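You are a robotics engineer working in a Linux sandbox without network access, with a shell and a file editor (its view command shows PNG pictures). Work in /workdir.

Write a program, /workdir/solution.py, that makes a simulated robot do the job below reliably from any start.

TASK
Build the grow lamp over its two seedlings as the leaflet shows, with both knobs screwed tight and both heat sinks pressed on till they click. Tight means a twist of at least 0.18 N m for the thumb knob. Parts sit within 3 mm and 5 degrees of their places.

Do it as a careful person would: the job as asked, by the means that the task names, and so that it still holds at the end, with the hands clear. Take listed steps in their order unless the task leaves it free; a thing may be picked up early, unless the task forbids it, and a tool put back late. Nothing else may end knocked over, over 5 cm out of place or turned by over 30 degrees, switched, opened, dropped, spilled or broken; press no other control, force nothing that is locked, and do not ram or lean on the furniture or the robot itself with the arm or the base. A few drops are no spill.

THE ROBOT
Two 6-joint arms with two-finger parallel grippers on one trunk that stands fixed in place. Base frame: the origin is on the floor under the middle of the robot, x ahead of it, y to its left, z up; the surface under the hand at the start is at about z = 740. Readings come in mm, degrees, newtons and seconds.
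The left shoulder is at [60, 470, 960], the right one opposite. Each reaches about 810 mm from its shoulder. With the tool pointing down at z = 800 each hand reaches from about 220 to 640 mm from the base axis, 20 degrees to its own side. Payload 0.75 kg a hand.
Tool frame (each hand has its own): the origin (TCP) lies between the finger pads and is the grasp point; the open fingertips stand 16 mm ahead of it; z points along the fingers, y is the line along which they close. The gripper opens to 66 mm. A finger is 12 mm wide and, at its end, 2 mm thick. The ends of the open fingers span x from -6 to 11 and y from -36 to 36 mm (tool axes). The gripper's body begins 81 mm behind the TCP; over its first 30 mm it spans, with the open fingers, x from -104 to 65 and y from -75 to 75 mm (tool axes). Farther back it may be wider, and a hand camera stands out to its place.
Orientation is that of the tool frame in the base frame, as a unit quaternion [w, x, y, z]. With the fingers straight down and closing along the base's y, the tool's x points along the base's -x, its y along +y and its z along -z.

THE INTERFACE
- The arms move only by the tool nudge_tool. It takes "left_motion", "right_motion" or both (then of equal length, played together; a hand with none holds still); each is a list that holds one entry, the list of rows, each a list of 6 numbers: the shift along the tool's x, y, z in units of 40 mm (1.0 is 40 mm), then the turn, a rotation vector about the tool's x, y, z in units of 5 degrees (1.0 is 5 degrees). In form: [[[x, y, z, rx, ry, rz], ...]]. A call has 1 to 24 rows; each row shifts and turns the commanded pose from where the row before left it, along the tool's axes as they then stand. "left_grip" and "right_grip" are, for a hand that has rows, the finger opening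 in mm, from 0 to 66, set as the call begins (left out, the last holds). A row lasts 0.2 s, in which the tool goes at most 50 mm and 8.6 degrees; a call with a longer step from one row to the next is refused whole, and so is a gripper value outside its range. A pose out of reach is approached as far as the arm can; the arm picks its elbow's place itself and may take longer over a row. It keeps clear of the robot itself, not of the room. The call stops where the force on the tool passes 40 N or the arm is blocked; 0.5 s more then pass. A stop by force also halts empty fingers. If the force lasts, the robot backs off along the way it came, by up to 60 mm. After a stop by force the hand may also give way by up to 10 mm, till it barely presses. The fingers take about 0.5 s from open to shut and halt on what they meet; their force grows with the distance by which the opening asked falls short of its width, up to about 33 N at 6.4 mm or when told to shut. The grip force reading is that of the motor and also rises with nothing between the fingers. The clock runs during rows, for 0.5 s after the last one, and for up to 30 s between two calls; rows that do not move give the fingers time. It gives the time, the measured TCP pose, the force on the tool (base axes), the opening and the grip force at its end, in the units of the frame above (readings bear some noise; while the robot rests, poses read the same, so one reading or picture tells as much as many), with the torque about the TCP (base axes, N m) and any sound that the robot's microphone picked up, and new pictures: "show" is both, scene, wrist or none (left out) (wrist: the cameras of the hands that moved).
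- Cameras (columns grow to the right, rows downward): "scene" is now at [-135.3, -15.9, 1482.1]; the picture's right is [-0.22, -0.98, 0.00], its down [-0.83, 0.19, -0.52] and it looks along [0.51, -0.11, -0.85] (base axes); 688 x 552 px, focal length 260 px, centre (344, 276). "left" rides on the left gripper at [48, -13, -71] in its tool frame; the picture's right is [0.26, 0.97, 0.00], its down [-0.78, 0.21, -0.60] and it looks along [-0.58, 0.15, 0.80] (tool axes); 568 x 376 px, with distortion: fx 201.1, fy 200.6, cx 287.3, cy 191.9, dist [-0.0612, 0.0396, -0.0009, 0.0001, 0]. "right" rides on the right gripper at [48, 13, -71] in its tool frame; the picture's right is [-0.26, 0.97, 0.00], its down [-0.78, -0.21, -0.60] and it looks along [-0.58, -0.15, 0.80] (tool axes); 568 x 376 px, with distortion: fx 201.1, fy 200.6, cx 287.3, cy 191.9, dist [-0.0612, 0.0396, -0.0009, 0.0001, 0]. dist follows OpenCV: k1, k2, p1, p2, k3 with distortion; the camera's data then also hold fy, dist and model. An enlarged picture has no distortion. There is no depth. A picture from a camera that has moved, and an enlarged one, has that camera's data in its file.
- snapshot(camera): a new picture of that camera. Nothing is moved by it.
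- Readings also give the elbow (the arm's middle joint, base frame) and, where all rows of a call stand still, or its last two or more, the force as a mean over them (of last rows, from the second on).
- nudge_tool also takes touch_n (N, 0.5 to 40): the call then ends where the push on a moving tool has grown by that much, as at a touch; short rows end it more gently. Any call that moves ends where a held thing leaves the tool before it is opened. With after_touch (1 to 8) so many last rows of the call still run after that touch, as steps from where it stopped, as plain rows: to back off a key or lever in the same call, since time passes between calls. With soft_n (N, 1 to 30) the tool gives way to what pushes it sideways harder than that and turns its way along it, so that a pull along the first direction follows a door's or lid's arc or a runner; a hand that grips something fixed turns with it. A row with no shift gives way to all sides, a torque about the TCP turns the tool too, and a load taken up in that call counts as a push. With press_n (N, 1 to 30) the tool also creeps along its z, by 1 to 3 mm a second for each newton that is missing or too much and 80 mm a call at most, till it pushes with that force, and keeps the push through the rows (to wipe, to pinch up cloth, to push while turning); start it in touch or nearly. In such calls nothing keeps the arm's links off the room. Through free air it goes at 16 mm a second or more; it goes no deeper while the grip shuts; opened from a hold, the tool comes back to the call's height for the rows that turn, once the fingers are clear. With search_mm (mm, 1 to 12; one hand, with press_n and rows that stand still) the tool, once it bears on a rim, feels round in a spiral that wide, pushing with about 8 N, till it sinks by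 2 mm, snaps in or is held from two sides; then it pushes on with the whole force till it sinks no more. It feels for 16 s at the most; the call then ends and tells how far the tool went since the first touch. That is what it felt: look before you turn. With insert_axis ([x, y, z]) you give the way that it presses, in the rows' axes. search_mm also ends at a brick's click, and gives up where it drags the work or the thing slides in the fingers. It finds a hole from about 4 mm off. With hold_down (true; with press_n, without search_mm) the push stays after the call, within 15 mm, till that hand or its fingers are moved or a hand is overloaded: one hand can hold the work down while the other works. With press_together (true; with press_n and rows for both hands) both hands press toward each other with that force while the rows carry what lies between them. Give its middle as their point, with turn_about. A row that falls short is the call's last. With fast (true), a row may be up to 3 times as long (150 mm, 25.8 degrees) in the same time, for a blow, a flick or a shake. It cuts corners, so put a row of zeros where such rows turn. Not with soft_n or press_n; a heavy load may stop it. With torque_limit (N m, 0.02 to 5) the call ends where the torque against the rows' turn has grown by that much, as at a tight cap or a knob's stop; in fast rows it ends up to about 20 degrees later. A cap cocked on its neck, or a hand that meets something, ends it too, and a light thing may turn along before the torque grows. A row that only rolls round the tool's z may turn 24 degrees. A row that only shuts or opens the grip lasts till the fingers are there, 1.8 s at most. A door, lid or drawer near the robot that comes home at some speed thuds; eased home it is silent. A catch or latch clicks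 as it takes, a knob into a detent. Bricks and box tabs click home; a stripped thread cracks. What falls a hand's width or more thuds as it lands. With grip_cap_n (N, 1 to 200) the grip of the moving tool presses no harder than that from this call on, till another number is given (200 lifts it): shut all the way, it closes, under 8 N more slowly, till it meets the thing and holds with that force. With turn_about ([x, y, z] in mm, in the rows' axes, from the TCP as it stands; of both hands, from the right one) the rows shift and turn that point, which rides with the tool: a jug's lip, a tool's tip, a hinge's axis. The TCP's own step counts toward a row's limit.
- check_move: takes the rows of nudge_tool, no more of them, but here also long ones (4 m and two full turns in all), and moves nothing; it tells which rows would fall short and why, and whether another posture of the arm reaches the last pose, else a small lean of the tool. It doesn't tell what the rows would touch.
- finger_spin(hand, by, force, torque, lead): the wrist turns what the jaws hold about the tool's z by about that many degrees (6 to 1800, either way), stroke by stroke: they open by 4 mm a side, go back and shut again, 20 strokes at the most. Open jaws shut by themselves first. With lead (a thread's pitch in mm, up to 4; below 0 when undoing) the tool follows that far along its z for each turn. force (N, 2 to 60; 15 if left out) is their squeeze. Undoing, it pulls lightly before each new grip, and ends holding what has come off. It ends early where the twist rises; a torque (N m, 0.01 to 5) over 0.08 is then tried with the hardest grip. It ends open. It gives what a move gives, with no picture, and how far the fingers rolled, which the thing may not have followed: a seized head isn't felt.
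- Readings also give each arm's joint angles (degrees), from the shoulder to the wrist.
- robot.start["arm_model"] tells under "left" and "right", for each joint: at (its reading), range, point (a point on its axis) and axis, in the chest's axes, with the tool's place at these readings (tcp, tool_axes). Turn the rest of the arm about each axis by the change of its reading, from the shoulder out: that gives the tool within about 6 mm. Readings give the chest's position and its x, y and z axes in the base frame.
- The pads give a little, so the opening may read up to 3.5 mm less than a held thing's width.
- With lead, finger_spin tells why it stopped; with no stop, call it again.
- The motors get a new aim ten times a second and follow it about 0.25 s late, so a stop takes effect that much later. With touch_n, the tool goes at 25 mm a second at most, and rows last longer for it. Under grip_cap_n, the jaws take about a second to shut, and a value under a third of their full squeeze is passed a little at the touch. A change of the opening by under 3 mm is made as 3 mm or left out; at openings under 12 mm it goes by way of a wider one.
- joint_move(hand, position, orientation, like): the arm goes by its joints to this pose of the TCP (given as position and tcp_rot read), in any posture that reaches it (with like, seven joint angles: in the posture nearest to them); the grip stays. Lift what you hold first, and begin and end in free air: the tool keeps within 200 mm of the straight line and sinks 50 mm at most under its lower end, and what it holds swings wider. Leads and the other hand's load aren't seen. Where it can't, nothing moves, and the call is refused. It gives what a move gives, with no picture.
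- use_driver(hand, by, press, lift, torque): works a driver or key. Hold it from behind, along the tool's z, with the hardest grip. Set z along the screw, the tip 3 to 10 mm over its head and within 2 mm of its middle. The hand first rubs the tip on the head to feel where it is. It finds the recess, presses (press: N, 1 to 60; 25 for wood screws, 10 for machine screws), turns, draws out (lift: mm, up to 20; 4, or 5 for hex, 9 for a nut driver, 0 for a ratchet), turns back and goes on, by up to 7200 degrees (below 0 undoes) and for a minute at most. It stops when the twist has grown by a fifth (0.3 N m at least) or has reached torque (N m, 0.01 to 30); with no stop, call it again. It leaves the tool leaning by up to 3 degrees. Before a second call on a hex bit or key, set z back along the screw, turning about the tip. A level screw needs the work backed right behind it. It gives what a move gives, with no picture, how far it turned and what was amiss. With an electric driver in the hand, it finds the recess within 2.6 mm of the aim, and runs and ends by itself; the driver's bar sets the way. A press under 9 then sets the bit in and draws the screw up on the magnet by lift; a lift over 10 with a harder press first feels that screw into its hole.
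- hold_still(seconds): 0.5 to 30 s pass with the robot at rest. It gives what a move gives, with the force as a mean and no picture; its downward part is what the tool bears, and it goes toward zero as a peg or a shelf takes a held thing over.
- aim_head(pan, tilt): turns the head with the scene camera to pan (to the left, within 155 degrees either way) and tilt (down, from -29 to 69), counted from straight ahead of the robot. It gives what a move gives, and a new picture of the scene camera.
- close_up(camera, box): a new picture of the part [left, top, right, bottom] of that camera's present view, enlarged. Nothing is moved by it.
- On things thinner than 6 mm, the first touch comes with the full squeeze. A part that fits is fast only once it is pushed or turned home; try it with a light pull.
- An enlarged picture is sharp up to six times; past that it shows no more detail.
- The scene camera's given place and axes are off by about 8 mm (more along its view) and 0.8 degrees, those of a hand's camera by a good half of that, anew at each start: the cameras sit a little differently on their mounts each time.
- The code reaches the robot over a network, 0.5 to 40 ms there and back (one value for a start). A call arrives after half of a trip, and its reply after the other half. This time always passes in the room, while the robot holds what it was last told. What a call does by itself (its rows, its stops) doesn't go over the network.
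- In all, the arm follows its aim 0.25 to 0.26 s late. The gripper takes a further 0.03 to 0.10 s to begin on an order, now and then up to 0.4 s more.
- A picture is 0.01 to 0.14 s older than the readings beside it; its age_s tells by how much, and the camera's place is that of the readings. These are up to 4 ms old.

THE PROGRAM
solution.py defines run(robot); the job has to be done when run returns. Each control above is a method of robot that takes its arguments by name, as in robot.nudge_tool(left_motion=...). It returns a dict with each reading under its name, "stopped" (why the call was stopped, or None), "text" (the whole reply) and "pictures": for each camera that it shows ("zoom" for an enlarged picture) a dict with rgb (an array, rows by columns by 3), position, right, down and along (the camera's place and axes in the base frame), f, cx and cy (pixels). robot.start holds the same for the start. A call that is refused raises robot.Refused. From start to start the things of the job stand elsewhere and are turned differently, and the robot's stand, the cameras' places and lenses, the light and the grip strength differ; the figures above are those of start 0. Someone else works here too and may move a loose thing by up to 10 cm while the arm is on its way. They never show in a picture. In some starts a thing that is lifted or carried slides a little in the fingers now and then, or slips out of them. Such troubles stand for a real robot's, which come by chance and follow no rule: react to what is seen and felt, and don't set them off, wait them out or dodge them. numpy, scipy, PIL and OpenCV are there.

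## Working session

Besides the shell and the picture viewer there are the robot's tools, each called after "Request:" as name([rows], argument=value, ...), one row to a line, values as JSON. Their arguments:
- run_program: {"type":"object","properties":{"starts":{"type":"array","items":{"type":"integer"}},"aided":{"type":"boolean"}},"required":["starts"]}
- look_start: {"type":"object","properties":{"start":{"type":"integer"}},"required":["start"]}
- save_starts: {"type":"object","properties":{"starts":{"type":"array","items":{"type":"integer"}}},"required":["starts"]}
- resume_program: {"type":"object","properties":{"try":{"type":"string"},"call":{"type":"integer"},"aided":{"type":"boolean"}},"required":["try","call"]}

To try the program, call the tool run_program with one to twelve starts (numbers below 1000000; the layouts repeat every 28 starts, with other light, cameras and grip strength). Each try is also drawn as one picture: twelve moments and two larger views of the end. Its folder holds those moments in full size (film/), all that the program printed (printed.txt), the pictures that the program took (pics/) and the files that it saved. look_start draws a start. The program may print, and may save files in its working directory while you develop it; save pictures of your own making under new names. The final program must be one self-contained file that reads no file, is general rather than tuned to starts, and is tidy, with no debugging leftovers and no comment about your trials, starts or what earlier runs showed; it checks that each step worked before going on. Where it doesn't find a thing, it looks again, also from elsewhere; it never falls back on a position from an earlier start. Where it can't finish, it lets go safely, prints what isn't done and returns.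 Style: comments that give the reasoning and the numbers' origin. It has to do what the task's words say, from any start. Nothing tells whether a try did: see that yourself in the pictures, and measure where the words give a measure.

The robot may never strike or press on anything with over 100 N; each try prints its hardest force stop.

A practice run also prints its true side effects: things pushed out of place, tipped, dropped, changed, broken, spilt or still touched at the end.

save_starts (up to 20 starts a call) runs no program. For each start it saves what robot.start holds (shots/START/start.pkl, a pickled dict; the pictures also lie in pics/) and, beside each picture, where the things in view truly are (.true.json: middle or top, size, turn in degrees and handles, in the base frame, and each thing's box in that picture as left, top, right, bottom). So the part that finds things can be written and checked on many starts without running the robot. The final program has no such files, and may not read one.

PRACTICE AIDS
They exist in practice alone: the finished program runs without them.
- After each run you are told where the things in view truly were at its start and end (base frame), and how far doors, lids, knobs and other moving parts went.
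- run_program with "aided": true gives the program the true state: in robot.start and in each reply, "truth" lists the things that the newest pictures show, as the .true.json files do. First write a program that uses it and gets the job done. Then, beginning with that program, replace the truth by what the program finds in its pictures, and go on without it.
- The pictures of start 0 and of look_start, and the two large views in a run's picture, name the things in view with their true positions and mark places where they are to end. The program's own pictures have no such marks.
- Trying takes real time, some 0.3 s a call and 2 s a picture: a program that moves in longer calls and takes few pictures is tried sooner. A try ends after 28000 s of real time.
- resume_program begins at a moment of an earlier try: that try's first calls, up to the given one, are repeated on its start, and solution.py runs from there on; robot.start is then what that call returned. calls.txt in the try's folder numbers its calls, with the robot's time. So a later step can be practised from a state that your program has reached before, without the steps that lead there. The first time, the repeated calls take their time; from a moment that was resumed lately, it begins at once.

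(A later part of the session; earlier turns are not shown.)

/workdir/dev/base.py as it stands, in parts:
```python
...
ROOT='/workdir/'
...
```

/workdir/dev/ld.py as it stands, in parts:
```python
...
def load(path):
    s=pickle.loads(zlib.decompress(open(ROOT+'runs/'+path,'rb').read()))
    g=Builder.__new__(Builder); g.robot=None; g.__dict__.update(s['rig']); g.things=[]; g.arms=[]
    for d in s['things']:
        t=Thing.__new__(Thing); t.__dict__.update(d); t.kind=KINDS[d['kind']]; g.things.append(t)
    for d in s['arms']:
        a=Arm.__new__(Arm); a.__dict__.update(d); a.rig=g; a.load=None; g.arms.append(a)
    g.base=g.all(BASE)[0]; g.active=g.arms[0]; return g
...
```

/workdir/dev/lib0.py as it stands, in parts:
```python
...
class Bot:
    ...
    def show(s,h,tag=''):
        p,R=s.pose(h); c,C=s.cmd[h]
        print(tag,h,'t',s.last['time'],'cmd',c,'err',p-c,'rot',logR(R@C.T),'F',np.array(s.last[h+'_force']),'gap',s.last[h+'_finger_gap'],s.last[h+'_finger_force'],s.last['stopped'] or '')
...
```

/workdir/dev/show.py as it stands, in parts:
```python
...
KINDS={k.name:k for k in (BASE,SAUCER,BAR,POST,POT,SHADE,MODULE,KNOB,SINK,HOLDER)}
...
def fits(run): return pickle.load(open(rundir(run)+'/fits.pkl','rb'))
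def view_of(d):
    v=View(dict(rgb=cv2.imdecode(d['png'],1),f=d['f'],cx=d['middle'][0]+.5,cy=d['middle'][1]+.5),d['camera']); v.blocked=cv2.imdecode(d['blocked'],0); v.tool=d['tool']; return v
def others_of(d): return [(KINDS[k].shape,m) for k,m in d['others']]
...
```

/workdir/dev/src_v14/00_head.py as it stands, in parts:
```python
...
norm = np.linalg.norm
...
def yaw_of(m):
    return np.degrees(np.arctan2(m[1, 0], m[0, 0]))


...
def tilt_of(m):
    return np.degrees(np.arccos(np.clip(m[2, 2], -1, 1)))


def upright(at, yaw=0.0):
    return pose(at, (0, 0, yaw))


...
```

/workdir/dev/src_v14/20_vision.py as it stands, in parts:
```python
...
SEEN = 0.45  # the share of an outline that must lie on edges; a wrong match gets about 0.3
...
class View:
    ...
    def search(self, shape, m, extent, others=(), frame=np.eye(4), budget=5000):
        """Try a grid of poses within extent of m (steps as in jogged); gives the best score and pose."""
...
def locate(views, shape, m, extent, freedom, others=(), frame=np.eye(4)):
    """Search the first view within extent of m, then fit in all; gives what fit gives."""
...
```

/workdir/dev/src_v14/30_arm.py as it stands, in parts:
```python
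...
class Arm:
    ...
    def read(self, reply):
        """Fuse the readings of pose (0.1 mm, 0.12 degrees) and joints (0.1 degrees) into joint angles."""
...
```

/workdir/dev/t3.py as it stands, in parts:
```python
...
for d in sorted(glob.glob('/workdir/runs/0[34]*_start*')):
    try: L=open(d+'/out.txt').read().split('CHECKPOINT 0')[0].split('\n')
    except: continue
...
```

View /workdir/pics/b.png

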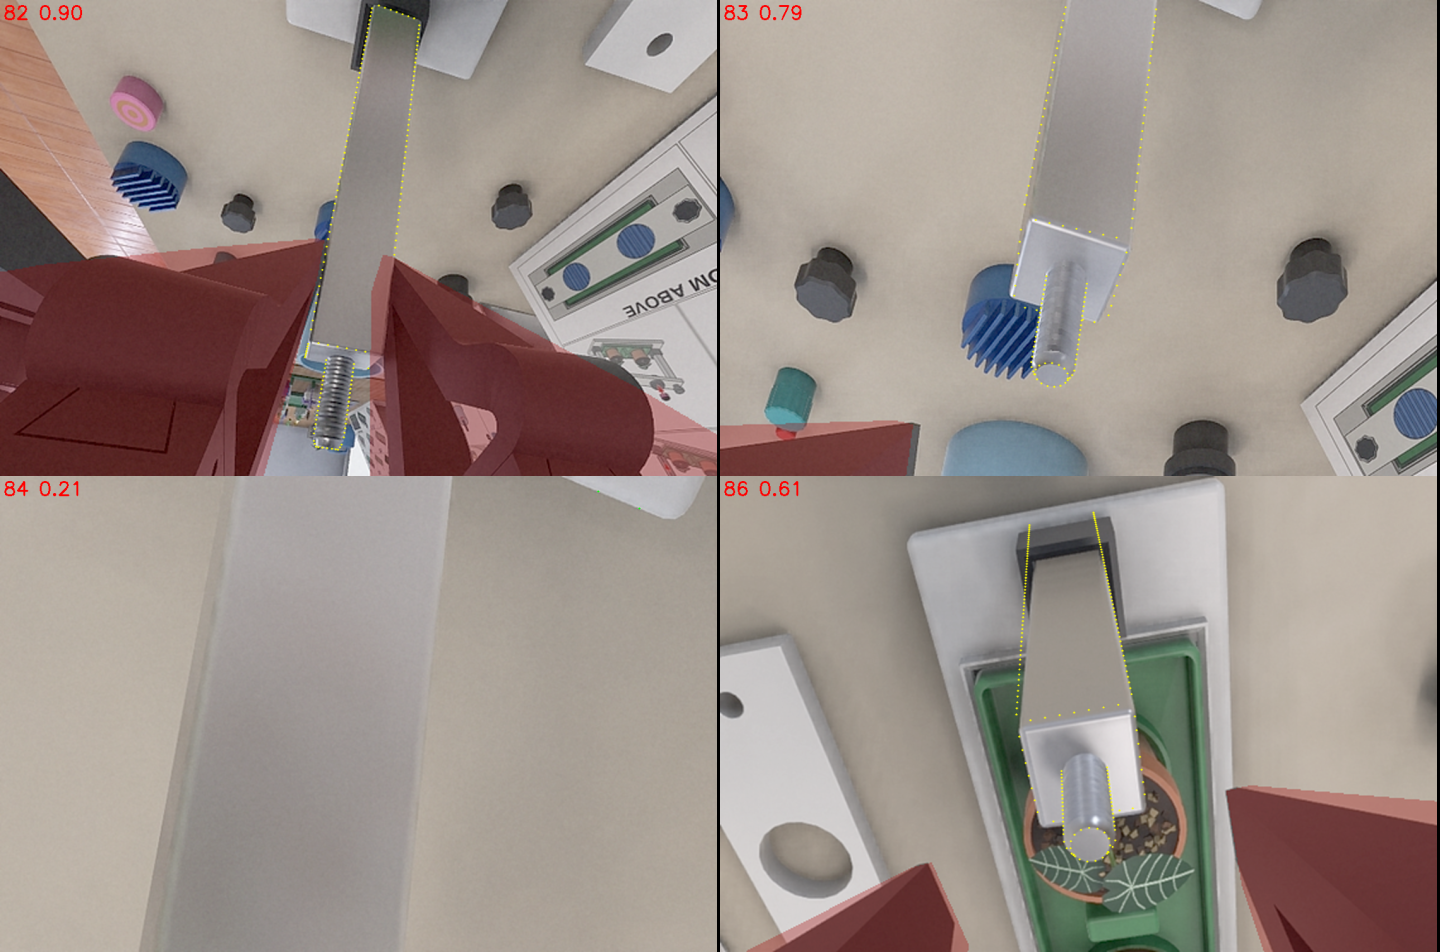

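View /workdir/pics/a.png

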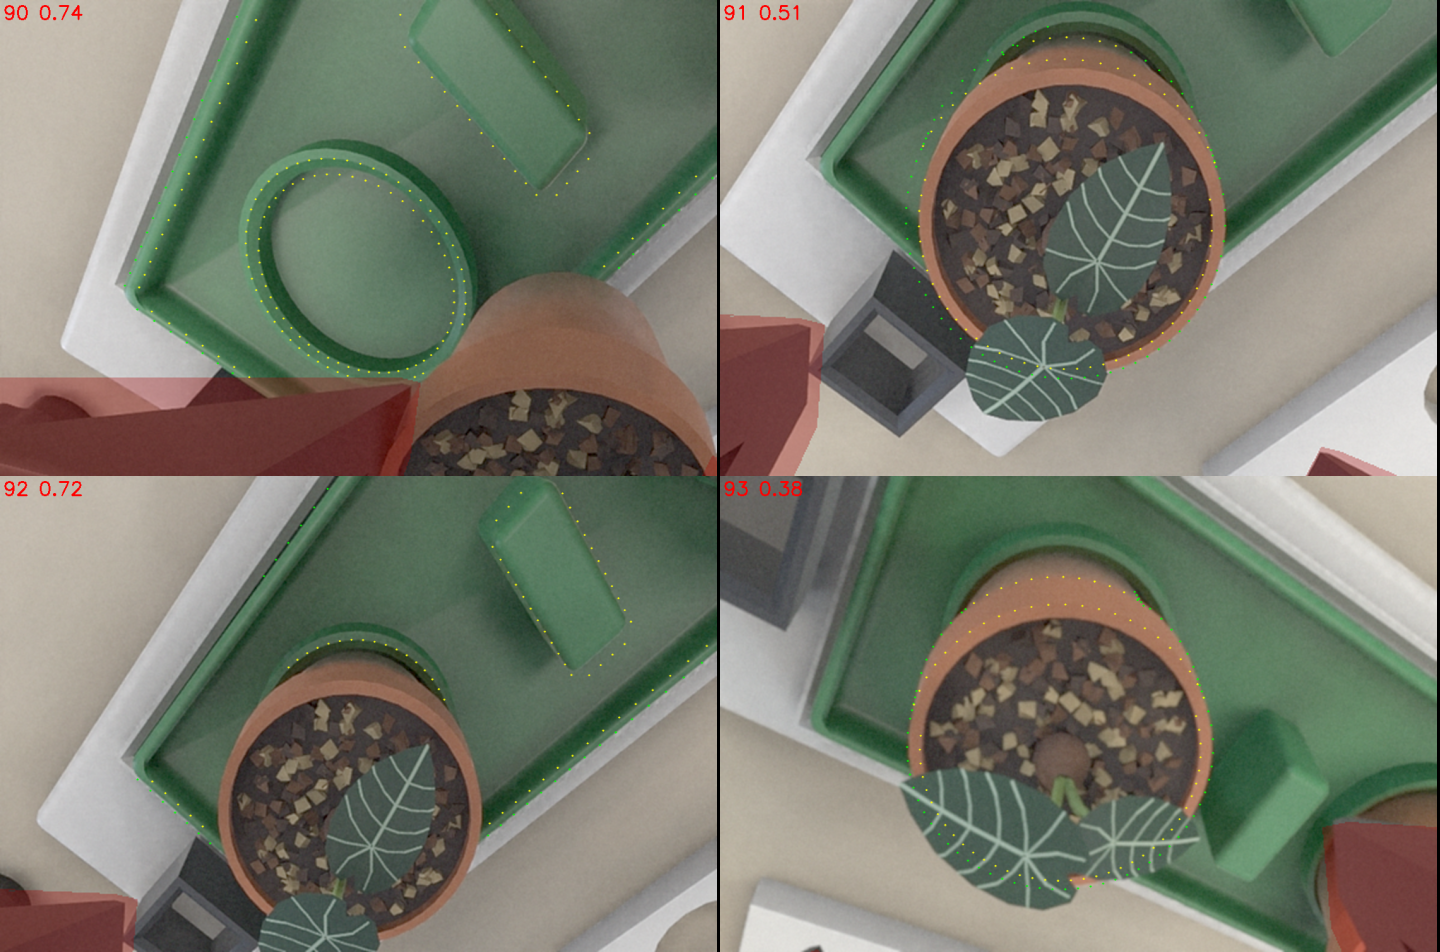

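```bash
cd /workdir; grep -h -c "sits " runs/0[234]*_start*/out.txt | paste -sd+ | bc; grep -A1 "sits .*False" runs/0[234]*_start*/out.txt | grep -v '^--' | sed 's#runs/##; s#/out.txt##' | cut -c1-140; grep "not seen where" runs/0[234]*_start*/out.txt | cut -c1-150
```

```text
024_start8: 183   302   sits L post[339   4 741] spot[340   0 740] -> False
024_start8- 183   302     miss [1.3 3.9 0.9] tilt 0.3 yaw -0.3 true None
027_start14: 294   436   sits R knob[344  66 741] spot[340  60 740] -> False
027_start14- 294   436     miss [3.7 5.6 1.3] tilt 0.2 yaw -0.7 true None
027_start21: 614  1129   sits R knob[ 427 -134  908] place[ 423 -135  908] -> False
027_start21- 614  1129     miss [3.9 1.2 0.1] tilt 0.3 yaw -15.2 true None
027_start27: 167   278   sits L pot[405  -2 740] spot[400   0 740] -> False
027_start27- 167   278     miss [ 5.3 -2.1 -0. ] tilt 0.4 yaw 0.4 true None
027_start27: 264   431   sits L post[386 -62 741] spot[380 -60 740] -> False
027_start27- 264   431     miss [ 4.1 -5.1  1.1] tilt 0.1 yaw 0.7 true None
028_start11: 251   415   sits L post[335 -56 739] spot[340 -60 740] -> False
028_start11- 251   415     miss [-1.8  6.  -1.4] tilt 0.4 yaw -1.1 true None
028_start15: 219   361   sits L post[361  -5 744] spot[360   0 740] -> False
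028_start15- 219   361     miss [-3.9 -3.8  3.7] tilt 0.4 yaw -2.9 true None
028_start20: 117   200       sits L post[345   1 742] spot[340   0 740] -> False
028_start20- 117   200         miss [ 4.8 -1.6  2.2] tilt 0.1 yaw -2.0 true None
028_start21: 191   324     sits R knob[304 183 741] spot[300 180 740] -> False
028_start21- 191   324       miss [3.6 2.7 1.4] tilt 0.6 yaw 2.0 true None
028_start27: 201   324     sits R knob[384   4 740] spot[380   0 740] -> False
028_start27- 201   324       miss [4.4 3.9 0.1] tilt 0.3 yaw -19.3 true None
028_start27:1005  1703   sits L light module[382  55 740] spot[380  60 740] -> False
028_start27-1005  1703     miss [ 2.  -4.5  0.5] tilt 0.7 yaw -0.5 true None
031_start42: 336   528 sits R knob[344  65 742] spot[340  60 740] -> False
031_start42- 336   528   miss [4.2 5.1 1.5] tilt 0.2 yaw -0.7 true None
031_start58: 160   275   sits L pot[344 -42 739] spot[340 -40 740] -> False
031_start58- 160   275     miss [ 3.8 -1.5 -0.8] tilt 0.2 yaw 0.3 true None
036_start69: 800  1335   sits R heat sink[ 445 -121  920] place[ 444 -122  919] -> False
036_start69- 800  1335     miss [ 0.5 -1.1  0.6] tilt 0.3 yaw 5.2 true None
036_start70:  89   162     sits L post[315   6 742] spot[320   0 740] -> False
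036_start70-  89   162       miss [-0.9  7.6  1.5] tilt 0.6 yaw 0.6 true None
036_start72: 194   327     sits R heat sink[316 -83 739] spot[320 -80 740] -> False
036_start72- 194   327       miss [ 1.7  4.8 -0.6] tilt 0.3 yaw -0.2 true None
036_start73: 270   410   sits L post[455 -95 754] place[456 -96 755] -> False
036_start73- 270   410     miss [ 1.4  0.2 -0.5] tilt 0.4 yaw 4.5 true None
036_start74: 222   348   sits R post[444 -97 756] place[444 -99 755] -> False
036_start74- 222   348     miss [1.5 0.2 1.4] tilt 0.5 yaw 4.3 true None
036_start75: 238   398   sits L post[ 282 -184  740] spot[ 280 -180  740] -> False
036_start75- 238   398     miss [ 0.8 -4.6 -0.4] tilt 0.2 yaw 0.7 true None
036_start76: 315   503 sits R knob[343  63 739] spot[340  60 740] -> False
036_start76- 315   503   miss [ 2.9  3.3 -0.7] tilt 0.3 yaw -16.9 true None
037_start83: 162   262   sits L pot[385  -1 741] spot[380   0 740] -> False
037_start83- 162   262     miss [ 5.4 -1.4  1.2] tilt 0.6 yaw 0.3 true ([386.0, 0.0, 780.0], 157.0, 0)
037_start83: 256   410   sits L post[426 -60 742] spot[420 -60 740] -> False
037_start83- 256   410     miss [ 5.5 -3.4  2.4] tilt 0.7 yaw 1.7 true ([424.0, -59.0, 822.0], -149.0, 0)
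039_start81: 334   636   sits L pot[ 301 -146  740] spot[ 300 -140  740] -> False
039_start81- 334   636     miss [ 0.8 -5.9 -0.2] tilt 0.3 yaw -0.0 true ([301.0, -146.0, 780.0], -33.0, 0)
040_start94: 170   279   sits L post[344 -61 744] spot[340 -60 740] -> False
040_start94- 170   279     miss [ 2.5 -3.1  3.5] tilt 0.6 yaw -1.5 true None
044_start100: 267   413   sits L post[456 -63 758] place[453 -60 756] -> False
044_start100- 267   413     miss [-3.1 -2.8  2.5] tilt 2.4 yaw 6.9 true None
044_start104: 200   326   sits L post[337   3 742] spot[340   0 740] -> False
044_start104- 200   326     miss [0.6 4.3 1.7] tilt 0.4 yaw -2.5 true None
044_start107: 136   235   sits L pot[448 -15 762] place[451 -15 758] -> False
044_start107- 136   235     miss [0.4 2.9 4. ] tilt 0.9 yaw 0.3 true None
044_start98:  89   166     sits L post[323 -45 745] spot[320 -40 740] -> False
044_start98-  89   166       miss [-0.2 -6.   5.1] tilt 1.4 yaw 3.1 true None
runs/028_start13/out.txt: 171   288     TROUBLE the post is not seen where it was put
runs/028_start20/out.txt: 174   282     TROUBLE the post is not seen where it was put
runs/031_start39/out.txt: 167   301       TROUBLE the knob is not seen where it was put
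runs/031_start43/out.txt: 109   197     TROUBLE the pot is not seen where it was put
runs/035_start65/out.txt: 383   875     TROUBLE the post is not seen where it was putbash: bc: command not found
```

```bash
cd /workdir; sed -n 75,249p src/50_plan.py
```

```text
        # More than 60 mm off its middle the bar may swing in a weak grip: a last resort, never planned ahead.
        last_resort = np.inf if ground.spare else 10
        costs = {(heading, lean, offset): abs(lean) / 15 + (offset / 25 if offset <= 60 else last_resort)
                 + self.strain(arm, kind.stance(m) @ kind.grip(heading, lean, offset), kind.opening, ground,
                               max(rise, kind.hover))
                 for heading, lean, offset in itertools.product(headings or kind.headings, leans, kind.offsets)}
        return {grip: cost for grip, cost in costs.items() if cost < np.inf}

    def best_grip(self, kind, m, ground):
        """The best grip of either arm on a part at m: cost, arm, grip."""
        return cheapest((cost, arm, grip) for arm in self.arms
                        for grip, cost in self.grips(arm, kind, m, ground).items())

    def strokes(self, arm, knob, place):
        """The grips on a knob at its place that can be turned clockwise by 45 degrees or more: cost, grip, how far."""
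        m = place.pose
        costs = self.grips(arm, KNOB, m, self.ground(knob), place.clear + 20)
        for (heading, lean, offset), cost in costs.items():
            roll, span = arm.angles(m @ KNOB.grip(heading, lean))[5], 0
            while span < 270 and ((heading - span - 15) % 360, lean, offset) in costs:
                roll, before = arm.angles(m @ KNOB.grip(heading - span - 15, lean))[5], roll
                if abs(roll - before) > 90:
                    break
                span += 15
            if span >= 45:
                yield cost + lean / 8, (heading, lean, offset), span

    def endings(self, arm, thing, place):
        """The cost of each grip with which the thing can be put in that place."""
        if thing.kind is KNOB:
            return {grip: cost for cost, grip, _ in self.strokes(arm, thing, place)}
        return self.grips(arm, thing.kind, place.pose, self.ground(thing), place.clear + 20)

    @staticmethod
    def pair(kind, first, second):
        """The cheapest two grips that are the same on the part, up to its symmetry: cost, first, second."""
        best = {}
        for grip in sorted(second, key=second.get, reverse=True):
            best[grip[0] % kind.symmetry if kind.keyed else 0, *grip[1:]] = grip
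        pairs = [(grip, best.get((grip[0] % kind.symmetry if kind.keyed else 0, *grip[1:]))) for grip in first]
        return min([(first[a] + second[b], a, b) for a, b in pairs if b], default=(np.inf, None, None))

    def lamp(self):
        """Stand-ins for the tall parts of the finished lamp: pots and posts, then what the posts carry."""
        top = PLATE + SHOULDER
        parts = ((POT, HOLE, PLATE + 2.5), (POST, STUD, PLATE), (BAR, 0, top), (KNOB, STUD, top + BAR_TOP),
                 (SINK, HOLE, top + 25))
        return [Thing(kind, self.base.pose @ pose((side * x, 0, z))) for kind, x, z in parts for side in (-1, 1)]

    def spots(self, thing, taboo=np.zeros((0, 3))):
        """Bare spots for a part to wait on, clear of the taboo points; the middle, which both arms reach, first."""
        bare = self.table & (self.ground(thing).tops < TABLE + 1)
        bare[tuple(cells_of(taboo[taboo[:, 2] < TABLE + thing.kind.height + 15]).T)] = False
        points = grid((220, 560), (-380, 380), pitch=20)
        room = CELL * ndimage.distance_transform_edt(bare)[tuple(cells_of(points).T)] - thing.kind.proper.radius
        found = []
        for i in np.argsort(np.abs(points[:, 1]) + points[:, 0] - 4 * np.minimum(room, 35)):
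            if room[i] > 15 and all(norm(points[i] - other) > 45 for other in found):
                found.append(points[i])
        return [(*point, TABLE) for point in found[:10]]

    def layovers(self, thing, starts, spots):
        """The ways to set the thing down on these spots: cost, arm, grip, spot, grip there; and the grips there."""
        kind, ground = thing.kind, self.ground(thing)
        for spot in spots:
            there = {arm: self.grips(arm, kind, pose(spot), ground, headings=range(0, 360, 15)) for arm in self.arms}
            for yaw in range(0, kind.symmetry if kind.keyed else 1, 15):
                turned = {arm: {((heading - yaw) % 360, *rest): cost for (heading, *rest), cost in there[arm].items()
                                if (heading - yaw) % 360 in kind.headings} for arm in self.arms}
                for arm in starts:
                    cost, a, b = self.pair(kind, starts[arm], turned[arm])
                    yield (cost, arm, a, Place(None, spot, yaw=yaw), b), turned

    def plan(self, thing, place):
        """The cheapest next move of the thing towards its place: cost, arm, grip, where to, grip there."""
        kind, ground = thing.kind, self.ground(thing)
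        starts = {arm: self.grips(arm, kind, thing.pose, ground) for arm in self.arms}
        ends = {arm: self.endings(arm, thing, place) for arm in self.arms}
        pairs = {arm: self.pair(kind, starts[arm], ends[arm]) for arm in self.arms}
        moves = [(cost, arm, a, place, b) for arm, (cost, a, b) in pairs.items()]
        # Setting a part down on the way costs time and is one more chance for a slip.
        least = 6 + sum(min((cost for arm in self.arms for cost in side[arm].values()), default=np.inf)
                        for side in (starts, ends))
        if kind in SMALL and cheapest(moves)[0] > least + 2:
            for (cost, *move), there in self.layovers(thing, starts, self.spots(thing)):
                moves.append((cost + 6 + min(self.pair(kind, there[arm], ends[arm])[0] for arm in self.arms), *move))
        return cheapest(moves)

    def plan_aside(self, thing, starts, taboo=np.zeros((0, 3))):
        """The cheapest move of the thing to a spot from which it can be taken even when the lamp stands."""
        spots, later = self.spots(thing, taboo), self.ground(thing, coming=self.lamp())
        ease = {spot: self.best_grip(thing.kind, pose(spot), later)[0] for spot in spots}
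        return cheapest((cost + ease[tuple(spot.at)], arm, a, spot, b)
                        for (cost, arm, a, spot, b), _ in self.layovers(thing, starts, spots))

    def tipping_grips(self, arm, kind, m, ground):
        """The cost of each grip on a lying part at m that is leant far enough to give it a quarter turn."""
        def leant_enough(heading, lean, _):
            tool = kind.tipping(heading, lean) @ kind.grip(heading, lean)
            return tilt_of(tool) > 127 and apply(tool, BODY)[:, 2].min() > 3

        costs = self.grips(arm, kind, m, ground, leans=(-50, -45, -40, -35, -25, 25, 35, 40, 45, 50))
        return {grip: cost for grip, cost in costs.items()
                if (not kind.keyed or grip[0] == 180 * (grip[1] > 0)) and leant_enough(*grip)}

    def plan_righting(self, thing):
        """The cheapest move of a lying part towards upright: cost, arm, grip, next kind, change of frame, spot.

        Where no hand can lean over it the right way, it is first laid down turned.
        """
        kind, ground = thing.kind, self.ground(thing)
        bare = self.table & (ground.wide < TABLE + 1)
        for goal in (kind.next, kind):
            spots = [Place(None, spot, yaw=yaw) for spot in self.spots(thing) for yaw in range(0, 360, 20)
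                     if bare[tuple(cells_of(apply(upright(spot, yaw), goal.shape.hull)).T)].all()]
            onward = {spot: min([np.inf if goal is kind else 12] + [
                cost for arm in self.arms if goal is not kind.proper
                for cost in self.tipping_grips(arm, goal, spot.pose, ground).values()]) for spot in spots}
            moves = []
            for arm in self.arms:
                starts = (self.grips if goal is kind else self.tipping_grips)(arm, kind, thing.pose, ground)
                # What can be done with the part afterwards depends on the lean alone.
                by_lean = {grip[1]: grip for grip in sorted(starts, key=starts.get, reverse=True)}
                for grip, spot in itertools.product(by_lean.values(), spots):
                    change = np.eye(4) if goal is kind else kind.tipping(*grip[:2])
                    cost = self.strain(arm, spot.pose @ change @ kind.grip(*grip), goal.opening, ground, goal.hover)
                    moves.append((starts[grip] + cost + onward[spot], arm, grip, goal, change, spot))
            if cheapest(moves)[0] < np.inf:
                break
        return cheapest(moves)

    def drags(self, bar, ground):
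        """Ways to pull the bar along with shut fingers in a big hole: cost, arm, tool poses, end pose, swept points."""
        def strain(arm, tool):
            return self.strain(arm, tool, 0, ground, BAR.hover)

        rim = BAR.shape.solids[0].hull[::4]
        for arm, side in itertools.product(self.arms, (-1, 1)):
            hole = (side * HOLE, 0, 0)
            over = pose(apply(bar.pose, hole) + 2.5 * UP)
            hooks = sorted(((lean / 15 + strain(arm, over @ BAR.grip(heading, lean)), heading, lean)
                            for heading in range(0, 360, 15) for lean in LEANS))[:3]
            for (cost, heading, lean), way in itertools.product(hooks, np.radians(range(0, 360, 20))):
                step = 10 * np.array([np.cos(way), np.sin(way), 0])
                # The fingers cross the hole's play, about one step, before they bear on its wall.
                m, tools, swept = bar.pose, [shifted(over @ BAR.grip(heading, lean), i * step) for i in (0, 1)], []
                while cost < np.inf and len(tools) < 16 and step @ (arm.shoulder - m[:3, 3]) > 0:
                    # A rod that rubs on the table turns as if it had a radius of gyration of a third of its length.
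                    spin = np.cross(m[:3, :3] @ hole, step)[2] / (HOLE ** 2 + 88 ** 2)
                    m = shifted(swivel(apply(m, hole), np.degrees(spin)) @ m, step)
                    tools = tools + [shifted(tools[-1], step)]
                    if ground.headroom(apply(m, rim) + 2 * UP)[0] < 0 or strain(arm, tools[-1]) > 9:
                        break
                    swept = swept + [apply(m, rim), self.body(arm, arm.angles(tools[-1]), 0)]
                    if len(tools) % 2:
                        yield cost + len(tools) / 10, arm, tools, m, np.vstack(swept)

    def plan_room(self, thing, coming=(), gone=()):
        """How to get at a thing that no grip reaches: cost, parts to set aside, points to keep clear, drag.

        coming will stand there by the time that it is taken, and gone will be gone.
        """
        kind, movable = thing.kind, [other for other in self.loose(*SMALL) if other is not thing]
        then, options = self.ground(thing, *movable, coming=coming), []
        drags = self.drags(thing, self.ground(thing, *movable)) if kind is BAR and thing.at[2] < TABLE + 10 else ()
        for effort, puller, tools, m, swept in [(0, None, None, thing.pose, np.zeros((0, 3))), *drags]:
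            crossed = {other for other in movable if in_way(swept, other)}
            for arm in [puller] if puller else self.arms:
                for grip, cost in self.grips(arm, kind, m, then).items():
                    body = self.body(arm, arm.angles(kind.stance(m) @ kind.grip(*grip)), kind.opening)
                    aside = crossed | {other for other in movable if other not in gone and in_way(body, other)}
                    if aside or puller:
                        options.append((effort + cost + 3 * len(aside), aside, np.vstack([swept, body]),
                                        puller and (puller, tools)))
        return cheapest(options)
```

```bash
cd /workdir; export OMP_NUM_THREADS=1; cat > dev/t5.py <<'E'
exec(open('/workdir/dev/show.py').read().split("if __name__")[0])
import re,collections
def sight(d,v,m,sink,tilt):
    kind=KINDS[d['kind']]; spin=min(8,kind.symmetry/2)
    f,share,_=locate([v],kind.shape,m,(8,8,sink,0,0,spin),(5,5,sink/2,tilt,tilt,5 if spin else .01),others_of(d)); return f,share
R=collections.defaultdict(list)
for run in sorted(glob.glob(ROOT+'runs/044_start*'))+[ROOT+'runs/036_start%d'%i for i in (69,73,74)]:
    L=open(run+'/out.txt').read().split('\n'); F=pickle.load(open(run+'/fits.pkl','rb'))
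    for i,l in enumerate(L):
        m=re.search(r'sits . ([a-z ]+)\[.*place\[(.*)\] -> (\w+)',l)
        if not m: continue
        j=i-1
        while 'fit#' in L[j-1]: j-=1
        d=F[int(re.search(r'fit#(\d+)',L[j])[1])]; v=view_of(d); at=np.array(m[2].split(),float); held=d['ref']; s0=d['result'][1]
        row=[run.split('/')[-1],m[3],s0]
        for drop in (0,7,10):
            seat=at-(0,0,drop)
            f,s=sight(d,v,upright((*held[:2,3],seat[2]),yaw_of(held)),2,.7); e=f[:3,3]-seat
            row+=[s,norm(e[:2])<4 and e[2]<3 and tilt_of(f)<3.5,e.round(1)]
        R[m[1]].append(row)
        if m[3]=='False': print(m[1],row[:6])
for k,v in R.items():
    print(k,len(v),'held share',np.percentile([r[2] for r in v],[0,10,50]).round(2),'level-held',np.percentile([r[3]-r[2] for r in v],[0,10,50,100]).round(2),'ok',[sum(r[4+3*j] and r[3+3*j]>max(SEEN,r[2]-.03) for r in v) for j in range(3)])
E
time python3 dev/t5.py
```

```text
post ['044_start100', 'False', np.float64(0.7913950456323338), np.float64(0.893455098934551), np.True_, array([ 0.5,  0.2, -0.3])]
pot ['044_start107', 'False', np.float64(0.5126582278481012), np.float64(0.7638436482084691), np.True_, array([-0.2, -0.6, -0.9])]
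heat sink ['036_start69', 'False', np.float64(0.9177500842034354), np.float64(0.9244863590434489), np.True_, array([1. , 0.7, 0.7])]
post ['036_start73', 'False', np.float64(0.9170437405731523), np.float64(0.9170437405731523), np.True_, array([-0.4,  0.8, -0.9])]
post ['036_start74', 'False', np.float64(0.8378607809847199), np.float64(0.8607796340493238), np.True_, array([-0.1,  0.7,  0.4])]
saucer 15 held share [0.65 0.68 0.75] level-held [-0.   -0.    0.01  0.09] ok [np.int64(15), np.int64(0), np.int64(0)]
pot 30 held share [0.51 0.65 0.73] level-held [-0.05 -0.03 -0.    0.25] ok [np.int64(24), np.int64(0), np.int64(0)]
post 30 held share [0.79 0.82 0.88] level-held [-0.06 -0.04 -0.    0.1 ] ok [np.int64(23), np.int64(0), np.int64(0)]
bar 13 held share [0.87 0.91 0.94] level-held [-0.03 -0.02 -0.01  0.  ] ok [np.int64(13), np.int64(0), np.int64(0)]
shade 26 held share [0.67 0.75 0.82] level-held [-0.01 -0.01  0.    0.01] ok [np.int64(26), np.int64(0), np.int64(0)]
light module 26 held share [0.91 0.92 0.94] level-held [-0.02 -0.01 -0.    0.  ] ok [np.int64(26), np.int64(0), np.int64(0)]
heat sink 27 held share [0.77 0.8  0.87] level-held [-0.08 -0.03  0.    0.07] ok [np.int64(24), np.int64(0), np.int64(0)]
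real	1m25.201s
user	1m23.467s
sys	0m1.474s
```

```bash
cd /workdir; ls; wc -l src/*.py; cat src/55_handling.py
```

```text
build.sh
dev
lay.py
pics
runs
shots
solution.py
src
start0
   105 src/00_head.py
   147 src/10_shapes.py
   186 src/15_parts.py
   168 src/20_vision.py
   202 src/30_arm.py
   260 src/40_rig.py
   261 src/45_survey.py
   249 src/50_plan.py
   268 src/55_handling.py
   332 src/60_job.py
  2178 total


# ---------------------------------------------------------------- picking and placing

class Handler(Planner):
    """Picks parts up and puts them in their places, looking before and after each contact."""

    sought = None

    def sight(self, arm, thing, sink=3.0, tilt=0.7, least=SEEN):
        """Measure a part with the hand's camera; tells whether it stands about where it was thought to."""
        kind = thing.kind
        reach, spin = (8, 8) if thing.measured else (14, 12 if kind.radius > 40 else 90)
        spin = min(90 if kind is KNOB else spin, kind.symmetry / 2)
        view = self.view(arm, apply(thing.pose, kind.shape.hull), reach + 3)
        m, share, _ = locate([view], kind.shape, thing.pose, (reach, reach, sink, 0, 0, spin),
                             (5, 5, sink / 2, tilt, tilt, 5 if spin else 0.01), self.others(thing))
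        if share > least:
            thing.pose, thing.measured = m, True
        return share > least

    def sight_load(self, arm):
        """Measure how the load lies in the fingers; it may have slid or swung between the pads."""
        thing, kind = arm.load, arm.load.kind
        hull = apply(thing.pose, kind.shape.hull)
        view = self.view(arm, np.vstack([hull, hull - (kind.slide + 5) * UP]), 5)
        held, pads = view.tool @ arm.hold, upright(apply(view.tool, (0, 0, 9)), yaw_of(view.tool))
        spin = 12 if kind in (KNOB, SINK) else 0  # these two may turn as the fingers shut
        # The fingers' gap shows that it is there, so a poorer match will do against a background of its colour.
        best = 0.7 * SEEN
        for swing in (0, -8, 8, -16, 16, -24, 24):
            for slide in (0, *np.arange(5, kind.slide + 11, 6), -5):
                m = pads @ pose(by=(0, swing, 0)) @ inv(pads) @ raised(held, -slide)
                found, share, _ = locate([view], kind.shape, m, (3.5, 2.5, 3.5, 0, 4, spin),
                                         (3, 2, 3, 1, 5, 3 if kind.symmetry else .01), frame=inv(m) @ pads)
                # A swing is rare, and it fits part of a round outline by chance: it must match clearly better.
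                share -= 0.008 * max(0, norm(turn_of(inv(held[:3, :3]) @ found[:3, :3])[:2]) - 3)
                if share > best:
                    arm.hold, best = inv(view.tool) @ found, share + 0.04
                if best > 0.84:
                    break
            if best > 0.6 and swing >= 0:
                break
        thing.pose = arm.tool @ arm.hold

    def sight_mark(self, arm, place, mark, kind, earlier=()):
        """Measure the place with the camera that measures the part, so that their errors cancel.

        Earlier views from elsewhere are fitted along with this one. Gives the view if the mark was seen.
        """
        hull, focus, found = apply(mark.pose, mark.kind.shape.hull), place.focus(mark), []
        frame = inv(mark.pose) @ upright(focus, yaw_of(mark.pose))
        for reach, spin in ((4, 2 * (mark.kind is BAR)), (12, 5 * mark.kind.keyed)):
            view = self.view(arm, hull[norm(hull - focus, axis=1) < kind.surround], reach + 1)
            freedom = (3, 3, 1.5, .4, .4, 1 + spin if mark.kind.symmetry else .01)
            m, share, _ = locate([view], mark.kind.shape, mark.pose, (reach, reach, 2, 0, 0, spin), freedom,
                                 self.others(mark), frame)
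            found.append((share, m, view))
            if share > SEEN + 0.1:
                break
        share, m, view = max(found, key=lambda match: match[0])
        if share < SEEN:
            return None
        if earlier:
            m = fit([view, *earlier], mark.kind.shape, m, freedom, others=self.others(mark), frame=frame)[0]
        if norm((m - mark.pose)[:2, 3]) > 6:
            self.move_lamp(mark.pose, m)
        mark.pose, mark.seen_from = m, norm(view.camera[:3, 3] - focus)
        return view

    def approach(self, arm, thing, tool):
        """Go over the thing and measure it. One that is not there is searched for, and False is given."""
        self.travel(arm, raised(tool, thing.kind.hover))
        # A part that was shifted along itself or overturned still matches in part. So a fair match counts only
        # where the part has just been searched for, or where leaves may hide it.
        fresh, self.sought = self.sought is thing.kind, None
        least = SEEN if fresh or thing.kind is POT else SEEN + 0.2
        propped = thing.kind.proper in self.fallen and thing.at[2] > TABLE + 3
        if self.sight(arm, thing, 6, 3, least) if propped else self.sight(arm, thing, least=least):
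            return True
        self.sought, self.phantoms = thing.kind, self.phantoms + (thing,) * fresh
        self.forget(thing)
        self.survey(thing.at)
        return False

    def reach_down(self, arm, kind, tool):
        """From over a part down to its grip."""
        arm.glide(raised(tool, kind.hover - 6), side=1.2, spin=1.5)
        arm.line(raised(tool, 4), 10)
        # A stretched arm may stay this high by friction alone. Each further move puts the aim more right.
        for _ in range(3):
            if arm.tool[2, 3] > tool[2, 3] + 10 and arm.push > 9:
                break
            arm.line(tool)
            if abs(arm.tool[2, 3] - tool[2, 3]) < 1.5:
                break
        if arm.tool[2, 3] > tool[2, 3] + 6:
            raise Trouble(f"the fingers met something over the {kind.name}")

    def shut(self, arm, kind, force):
        gap = arm.grip(0, force, 4)
        if not kind.width - 4.5 < gap < kind.width + 2:
            raise Trouble(f"the fingers shut to {gap} mm on the {kind.name}")

    def pick(self, arm, thing, grip):
        """Take the thing with that grip. Gives False, with nothing touched, if it stands otherwise than planned."""
        kind, planned, guessed = thing.kind, thing.pose, not thing.measured
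        arm.opening = kind.opening
        if not self.approach(arm, thing, kind.stance(planned) @ kind.grip(*grip)):
            return False
        turned = wrap(yaw_of(thing.pose) - yaw_of(planned))
        if kind.keyed and abs(turned) > 6:
            return False
        tool = kind.stance(thing.pose) @ kind.grip(grip[0] - turned * (not kind.keyed), *grip[1:])
        # The head's camera places things only to some millimetres, which is too coarse for a narrow squeeze.
        # A post is left out: from the side, its turn and its distance can't be told apart.
        for other in self.loose(POT, KNOB, SHADE, MODULE, SINK):
            if not other.measured and in_way(apply(tool, gripper_points(kind.opening)), other, 15):
                guessed |= self.sight(arm, other)
        if guessed and self.strain(arm, tool, kind.opening, self.ground(thing), kind.hover) == np.inf:
            return False
        self.reach_down(arm, kind, tool)
        self.shut(arm, kind, kind.force)
        # The fingers centre the part between them.
        arm.load, arm.hold, arm.source, arm.width = thing, inv(arm.tool) @ thing.pose, (thing.pose, grip), kind.width
        arm.hold[1, 3] -= apply(arm.hold, inv(thing.pose)[:3] @ np.append(tool[:3, 3], 1))[1]
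        arm.line(raised(arm.tool, 30), 10, 0)
        return True

    def let_go(self, arm, kind):
        """Ease off, open, and rise clear of the part."""
        arm.relax()
        arm.load = None
        arm.grip(kind.opening, rows=2)
        arm.line(raised(arm.tool, kind.hover), 12)

    def peeks(self, arm, place, mark, tool):
        """Three unlike poses near the place from which the camera sees that mark past the load, the best first."""
        ground, thing, clear = self.ground(), arm.load, place.clear + arm.load.kind.slide
        level, focus = upright(tool[:3, 3], yaw_of(tool)), place.focus(mark)
        found = [(-np.inf, raised(tool, clear + 20))]
        # The bar hides its far stud till the hand goes towards that or swings the bar aside.
        # The camera of a leant hand looks nearly level, and sees what is below only from farther back.
        far, lean = apply(inv(level), focus)[0] * (thing.kind is BAR), 180 - tilt_of(tool)
        backs = np.arange(min(far, 0) - 25, max(far, 2 * lean) + 26, 25)
        for back, aside, above, swing in itertools.product(backs, (-50, -25, 0, 25, 50), (20, 35),
                                                           (0, -30, 30) if abs(far) > 70 else (0,)):
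            m = shifted(swivel(tool[:3, 3], swing) @ tool, level[:3, :3] @ (back, aside, clear + above))
            if arm.slack(m) < 0 or ground.headroom(self.body(arm, arm.angles(m), arm.gap))[0] < 8:
                continue
            view = self.masked(View(arm.lens, m @ arm.mount), arm, m)
            edges = view.outline(mark.kind.shape, mark.pose, [(thing.kind.shape, m @ arm.hold)])[0]
            seen = edges.weight[norm(apply(mark.pose, edges.at) - focus, axis=1) < thing.kind.surround].sum()
            found.append((np.log(1 + seen * view.scale(focus)) - norm([back, aside, above, 3 * swing]) / 250, m))
        chosen = []
        for _, m in sorted(found, key=lambda option: -option[0]):
            if all(span_of(m, other) > 45 for other in chosen):
                chosen.append(m)
        return chosen[:3]

    def sight_place(self, arm, place, tool, looks):
        """Measure the load, and each mark of its place from that many sides; the nearest mark comes last."""
        views = []
        for mark in sorted(place.marks, key=lambda mark: -norm(place.focus(mark) - tool[:3, 3])):
            views = []
            for m in self.peeks(arm, place, mark, tool):
                if len(views) < looks:
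                    self.travel(arm, m)
                    self.sight_load(arm)
                    views += filter(None, [self.sight_mark(arm, place, mark, arm.load.kind, views)])
        if not views:
            raise Trouble(f"the place for the {arm.load.kind.name} is not seen")

    def put(self, arm, place, grip):
        """Bring the load into its place, with that grip's heading; it is still held afterwards."""
        kind = arm.load.kind
        # The load's turn at its place follows from how it lies in the fingers.
        turned = wrap(grip[0] - heading_of(inv(arm.hold)))
        turned = np.round(turned / kind.symmetry) * kind.symmetry if kind.keyed and place.carrier else turned

        def seated():
            return place.pose @ upright((0, 0, 0), turned) @ inv(arm.hold)

        if not place.carrier:
            self.travel(arm, raised(seated(), 20 + kind.slide))
            self.sight_load(arm)
            arm.line(raised(seated(), 12))
            if self.lower(arm, place, seated(), 12) > 7:
                self.clutter[norm(MAP_POINTS - place.at, axis=2) < 20] = TABLE + 30
                raise Trouble(f"the {kind.name} does not come down on the table")
            return
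        for attempt in range(4):
            # One look leaves the distance in doubt, so there are two if it wasn't enough.
            self.sight_place(arm, place, seated(), 2 if attempt else 1)
            if self.feel_in(arm, place, seated, attempt):
                return
        raise Trouble(f"the {kind.name} does not go in")

    def feel_in(self, arm, place, seated, attempt):
        """Try the spot that was measured, then a spiral round it; tells whether the load went in."""
        kind, least, enough = arm.load.kind, -np.inf, place.depth / 2
        if kind.thread:
            # A knob slides on by only 3 mm, too little to tell by sight alone. So its height on top of the stud
            # is felt first: off its bore, along the line of the pads, which keep it from tipping.
            top = self.tap(arm, place, seated() @ pose((0, 6 * (-1) ** attempt, 0)))
            least, enough = kind.thread / 2, kind.thread + np.clip(top - kind.thread - 1.6, 0, 2.4)
            self.back_off(arm, place, top)
        for i, radius in enumerate((0, 1.0, 1.3, 1.6, 1.9, 2.2)):
            angle, tool = 2.4 * (7 * attempt + i), seated()  # the golden angle spreads the tries evenly
            twist = 0.5 * radius * kind.per_mm * np.sin(1.7 * angle) * (kind in (SAUCER, POST, BAR))
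            aside = radius * np.array([np.cos(angle), np.sin(angle), 0])
            height = self.tap(arm, place, shifted(swivel(tool[:3, 3], twist) @ tool, aside))
            if least < height < enough:
                return True
            self.back_off(arm, place, height)
        return False

    def back_off(self, arm, place, height):
        arm.line(raised(arm.tool, max(place.depth + 12 - height, 12)), 8, 0)
        self.sight_load(arm)

    def lower(self, arm, place, tool, level):
        """From that level over the tool's pose, lower the load till it is held up; gives its height over its seat."""
        seat = (tool @ arm.hold)[2, 3]
        height = arm.load.at[2] - seat
        while level > -9:
            # The arm presses with 2 N for each mm that it stays behind, so steps are short near the rim and the seat.
            before, step = height, 7 if 8 < height < place.depth - 4 else 4
            level -= step
            arm.line(raised(tool, level), 3, 0)
            height = arm.load.at[2] - seat
            if height > level + 2.5 and (height > before - step / 3 or height < 1.5 or arm.push > 22):
                break
        return height

    def tap(self, arm, place, tool):
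        """Bring the load straight down on its place once; gives how high over its seat it then is."""
        load, level = arm.load, place.depth + 4
        if norm((arm.tool - tool)[:2, 3]) > 8:
            arm.line(raised(tool, max(place.clear + 18, (arm.true_pose(arm.plan) - tool)[2, 3] - 10)))
            arm.line(raised(tool, level + 10))
        arm.glide(raised(tool, level), arm.hold[:3, 3], 0.6, 0.5 * load.kind.per_mm)
        height = self.lower(arm, place, tool, level)
        # The bar swings between the pads if only one end finds its stud, and a knob's slide in them would mislead.
        if load.kind is KNOB or load.kind is BAR and height < place.depth - 4:
            self.sight_load(arm)
            ends = np.outer((-1, 1), (STUD * (load.kind is BAR), 0, 0))
            height = apply(load.pose, ends)[:, 2].max() - place.pose[2, 3]
        return height

    def sits(self, arm, thing, place):
        """Whether the part that was just let go is seen seated in its place."""
        # It is sought as it was last held, and then upright at the height of its seat.
        for thing.pose in (thing.pose, upright((*thing.at[:2], place.pose[2, 3]), yaw_of(thing.pose))):
            if self.sight(arm, thing, sink=6, tilt=3):
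                break
        else:
            self.forget(thing)
            raise Trouble(f"the {thing.kind.name} is not seen where it was put")
        # A part that looks amiss gets a second chance, with its place measured from this very pose.
        for again in (False, True):
            for mark in place.marks * again:
                self.sight_mark(arm, place, mark, thing.kind)
            miss = inv(place.pose) @ thing.pose
            askew = abs(wrap(yaw_of(miss), thing.kind.symmetry)) if thing.kind.keyed and place.carrier else 0
            if norm(miss[:2, 3]) < 4 and miss[2, 3] < 3 and max(tilt_of(miss), askew) < 3.5:
                return True
        return False
```

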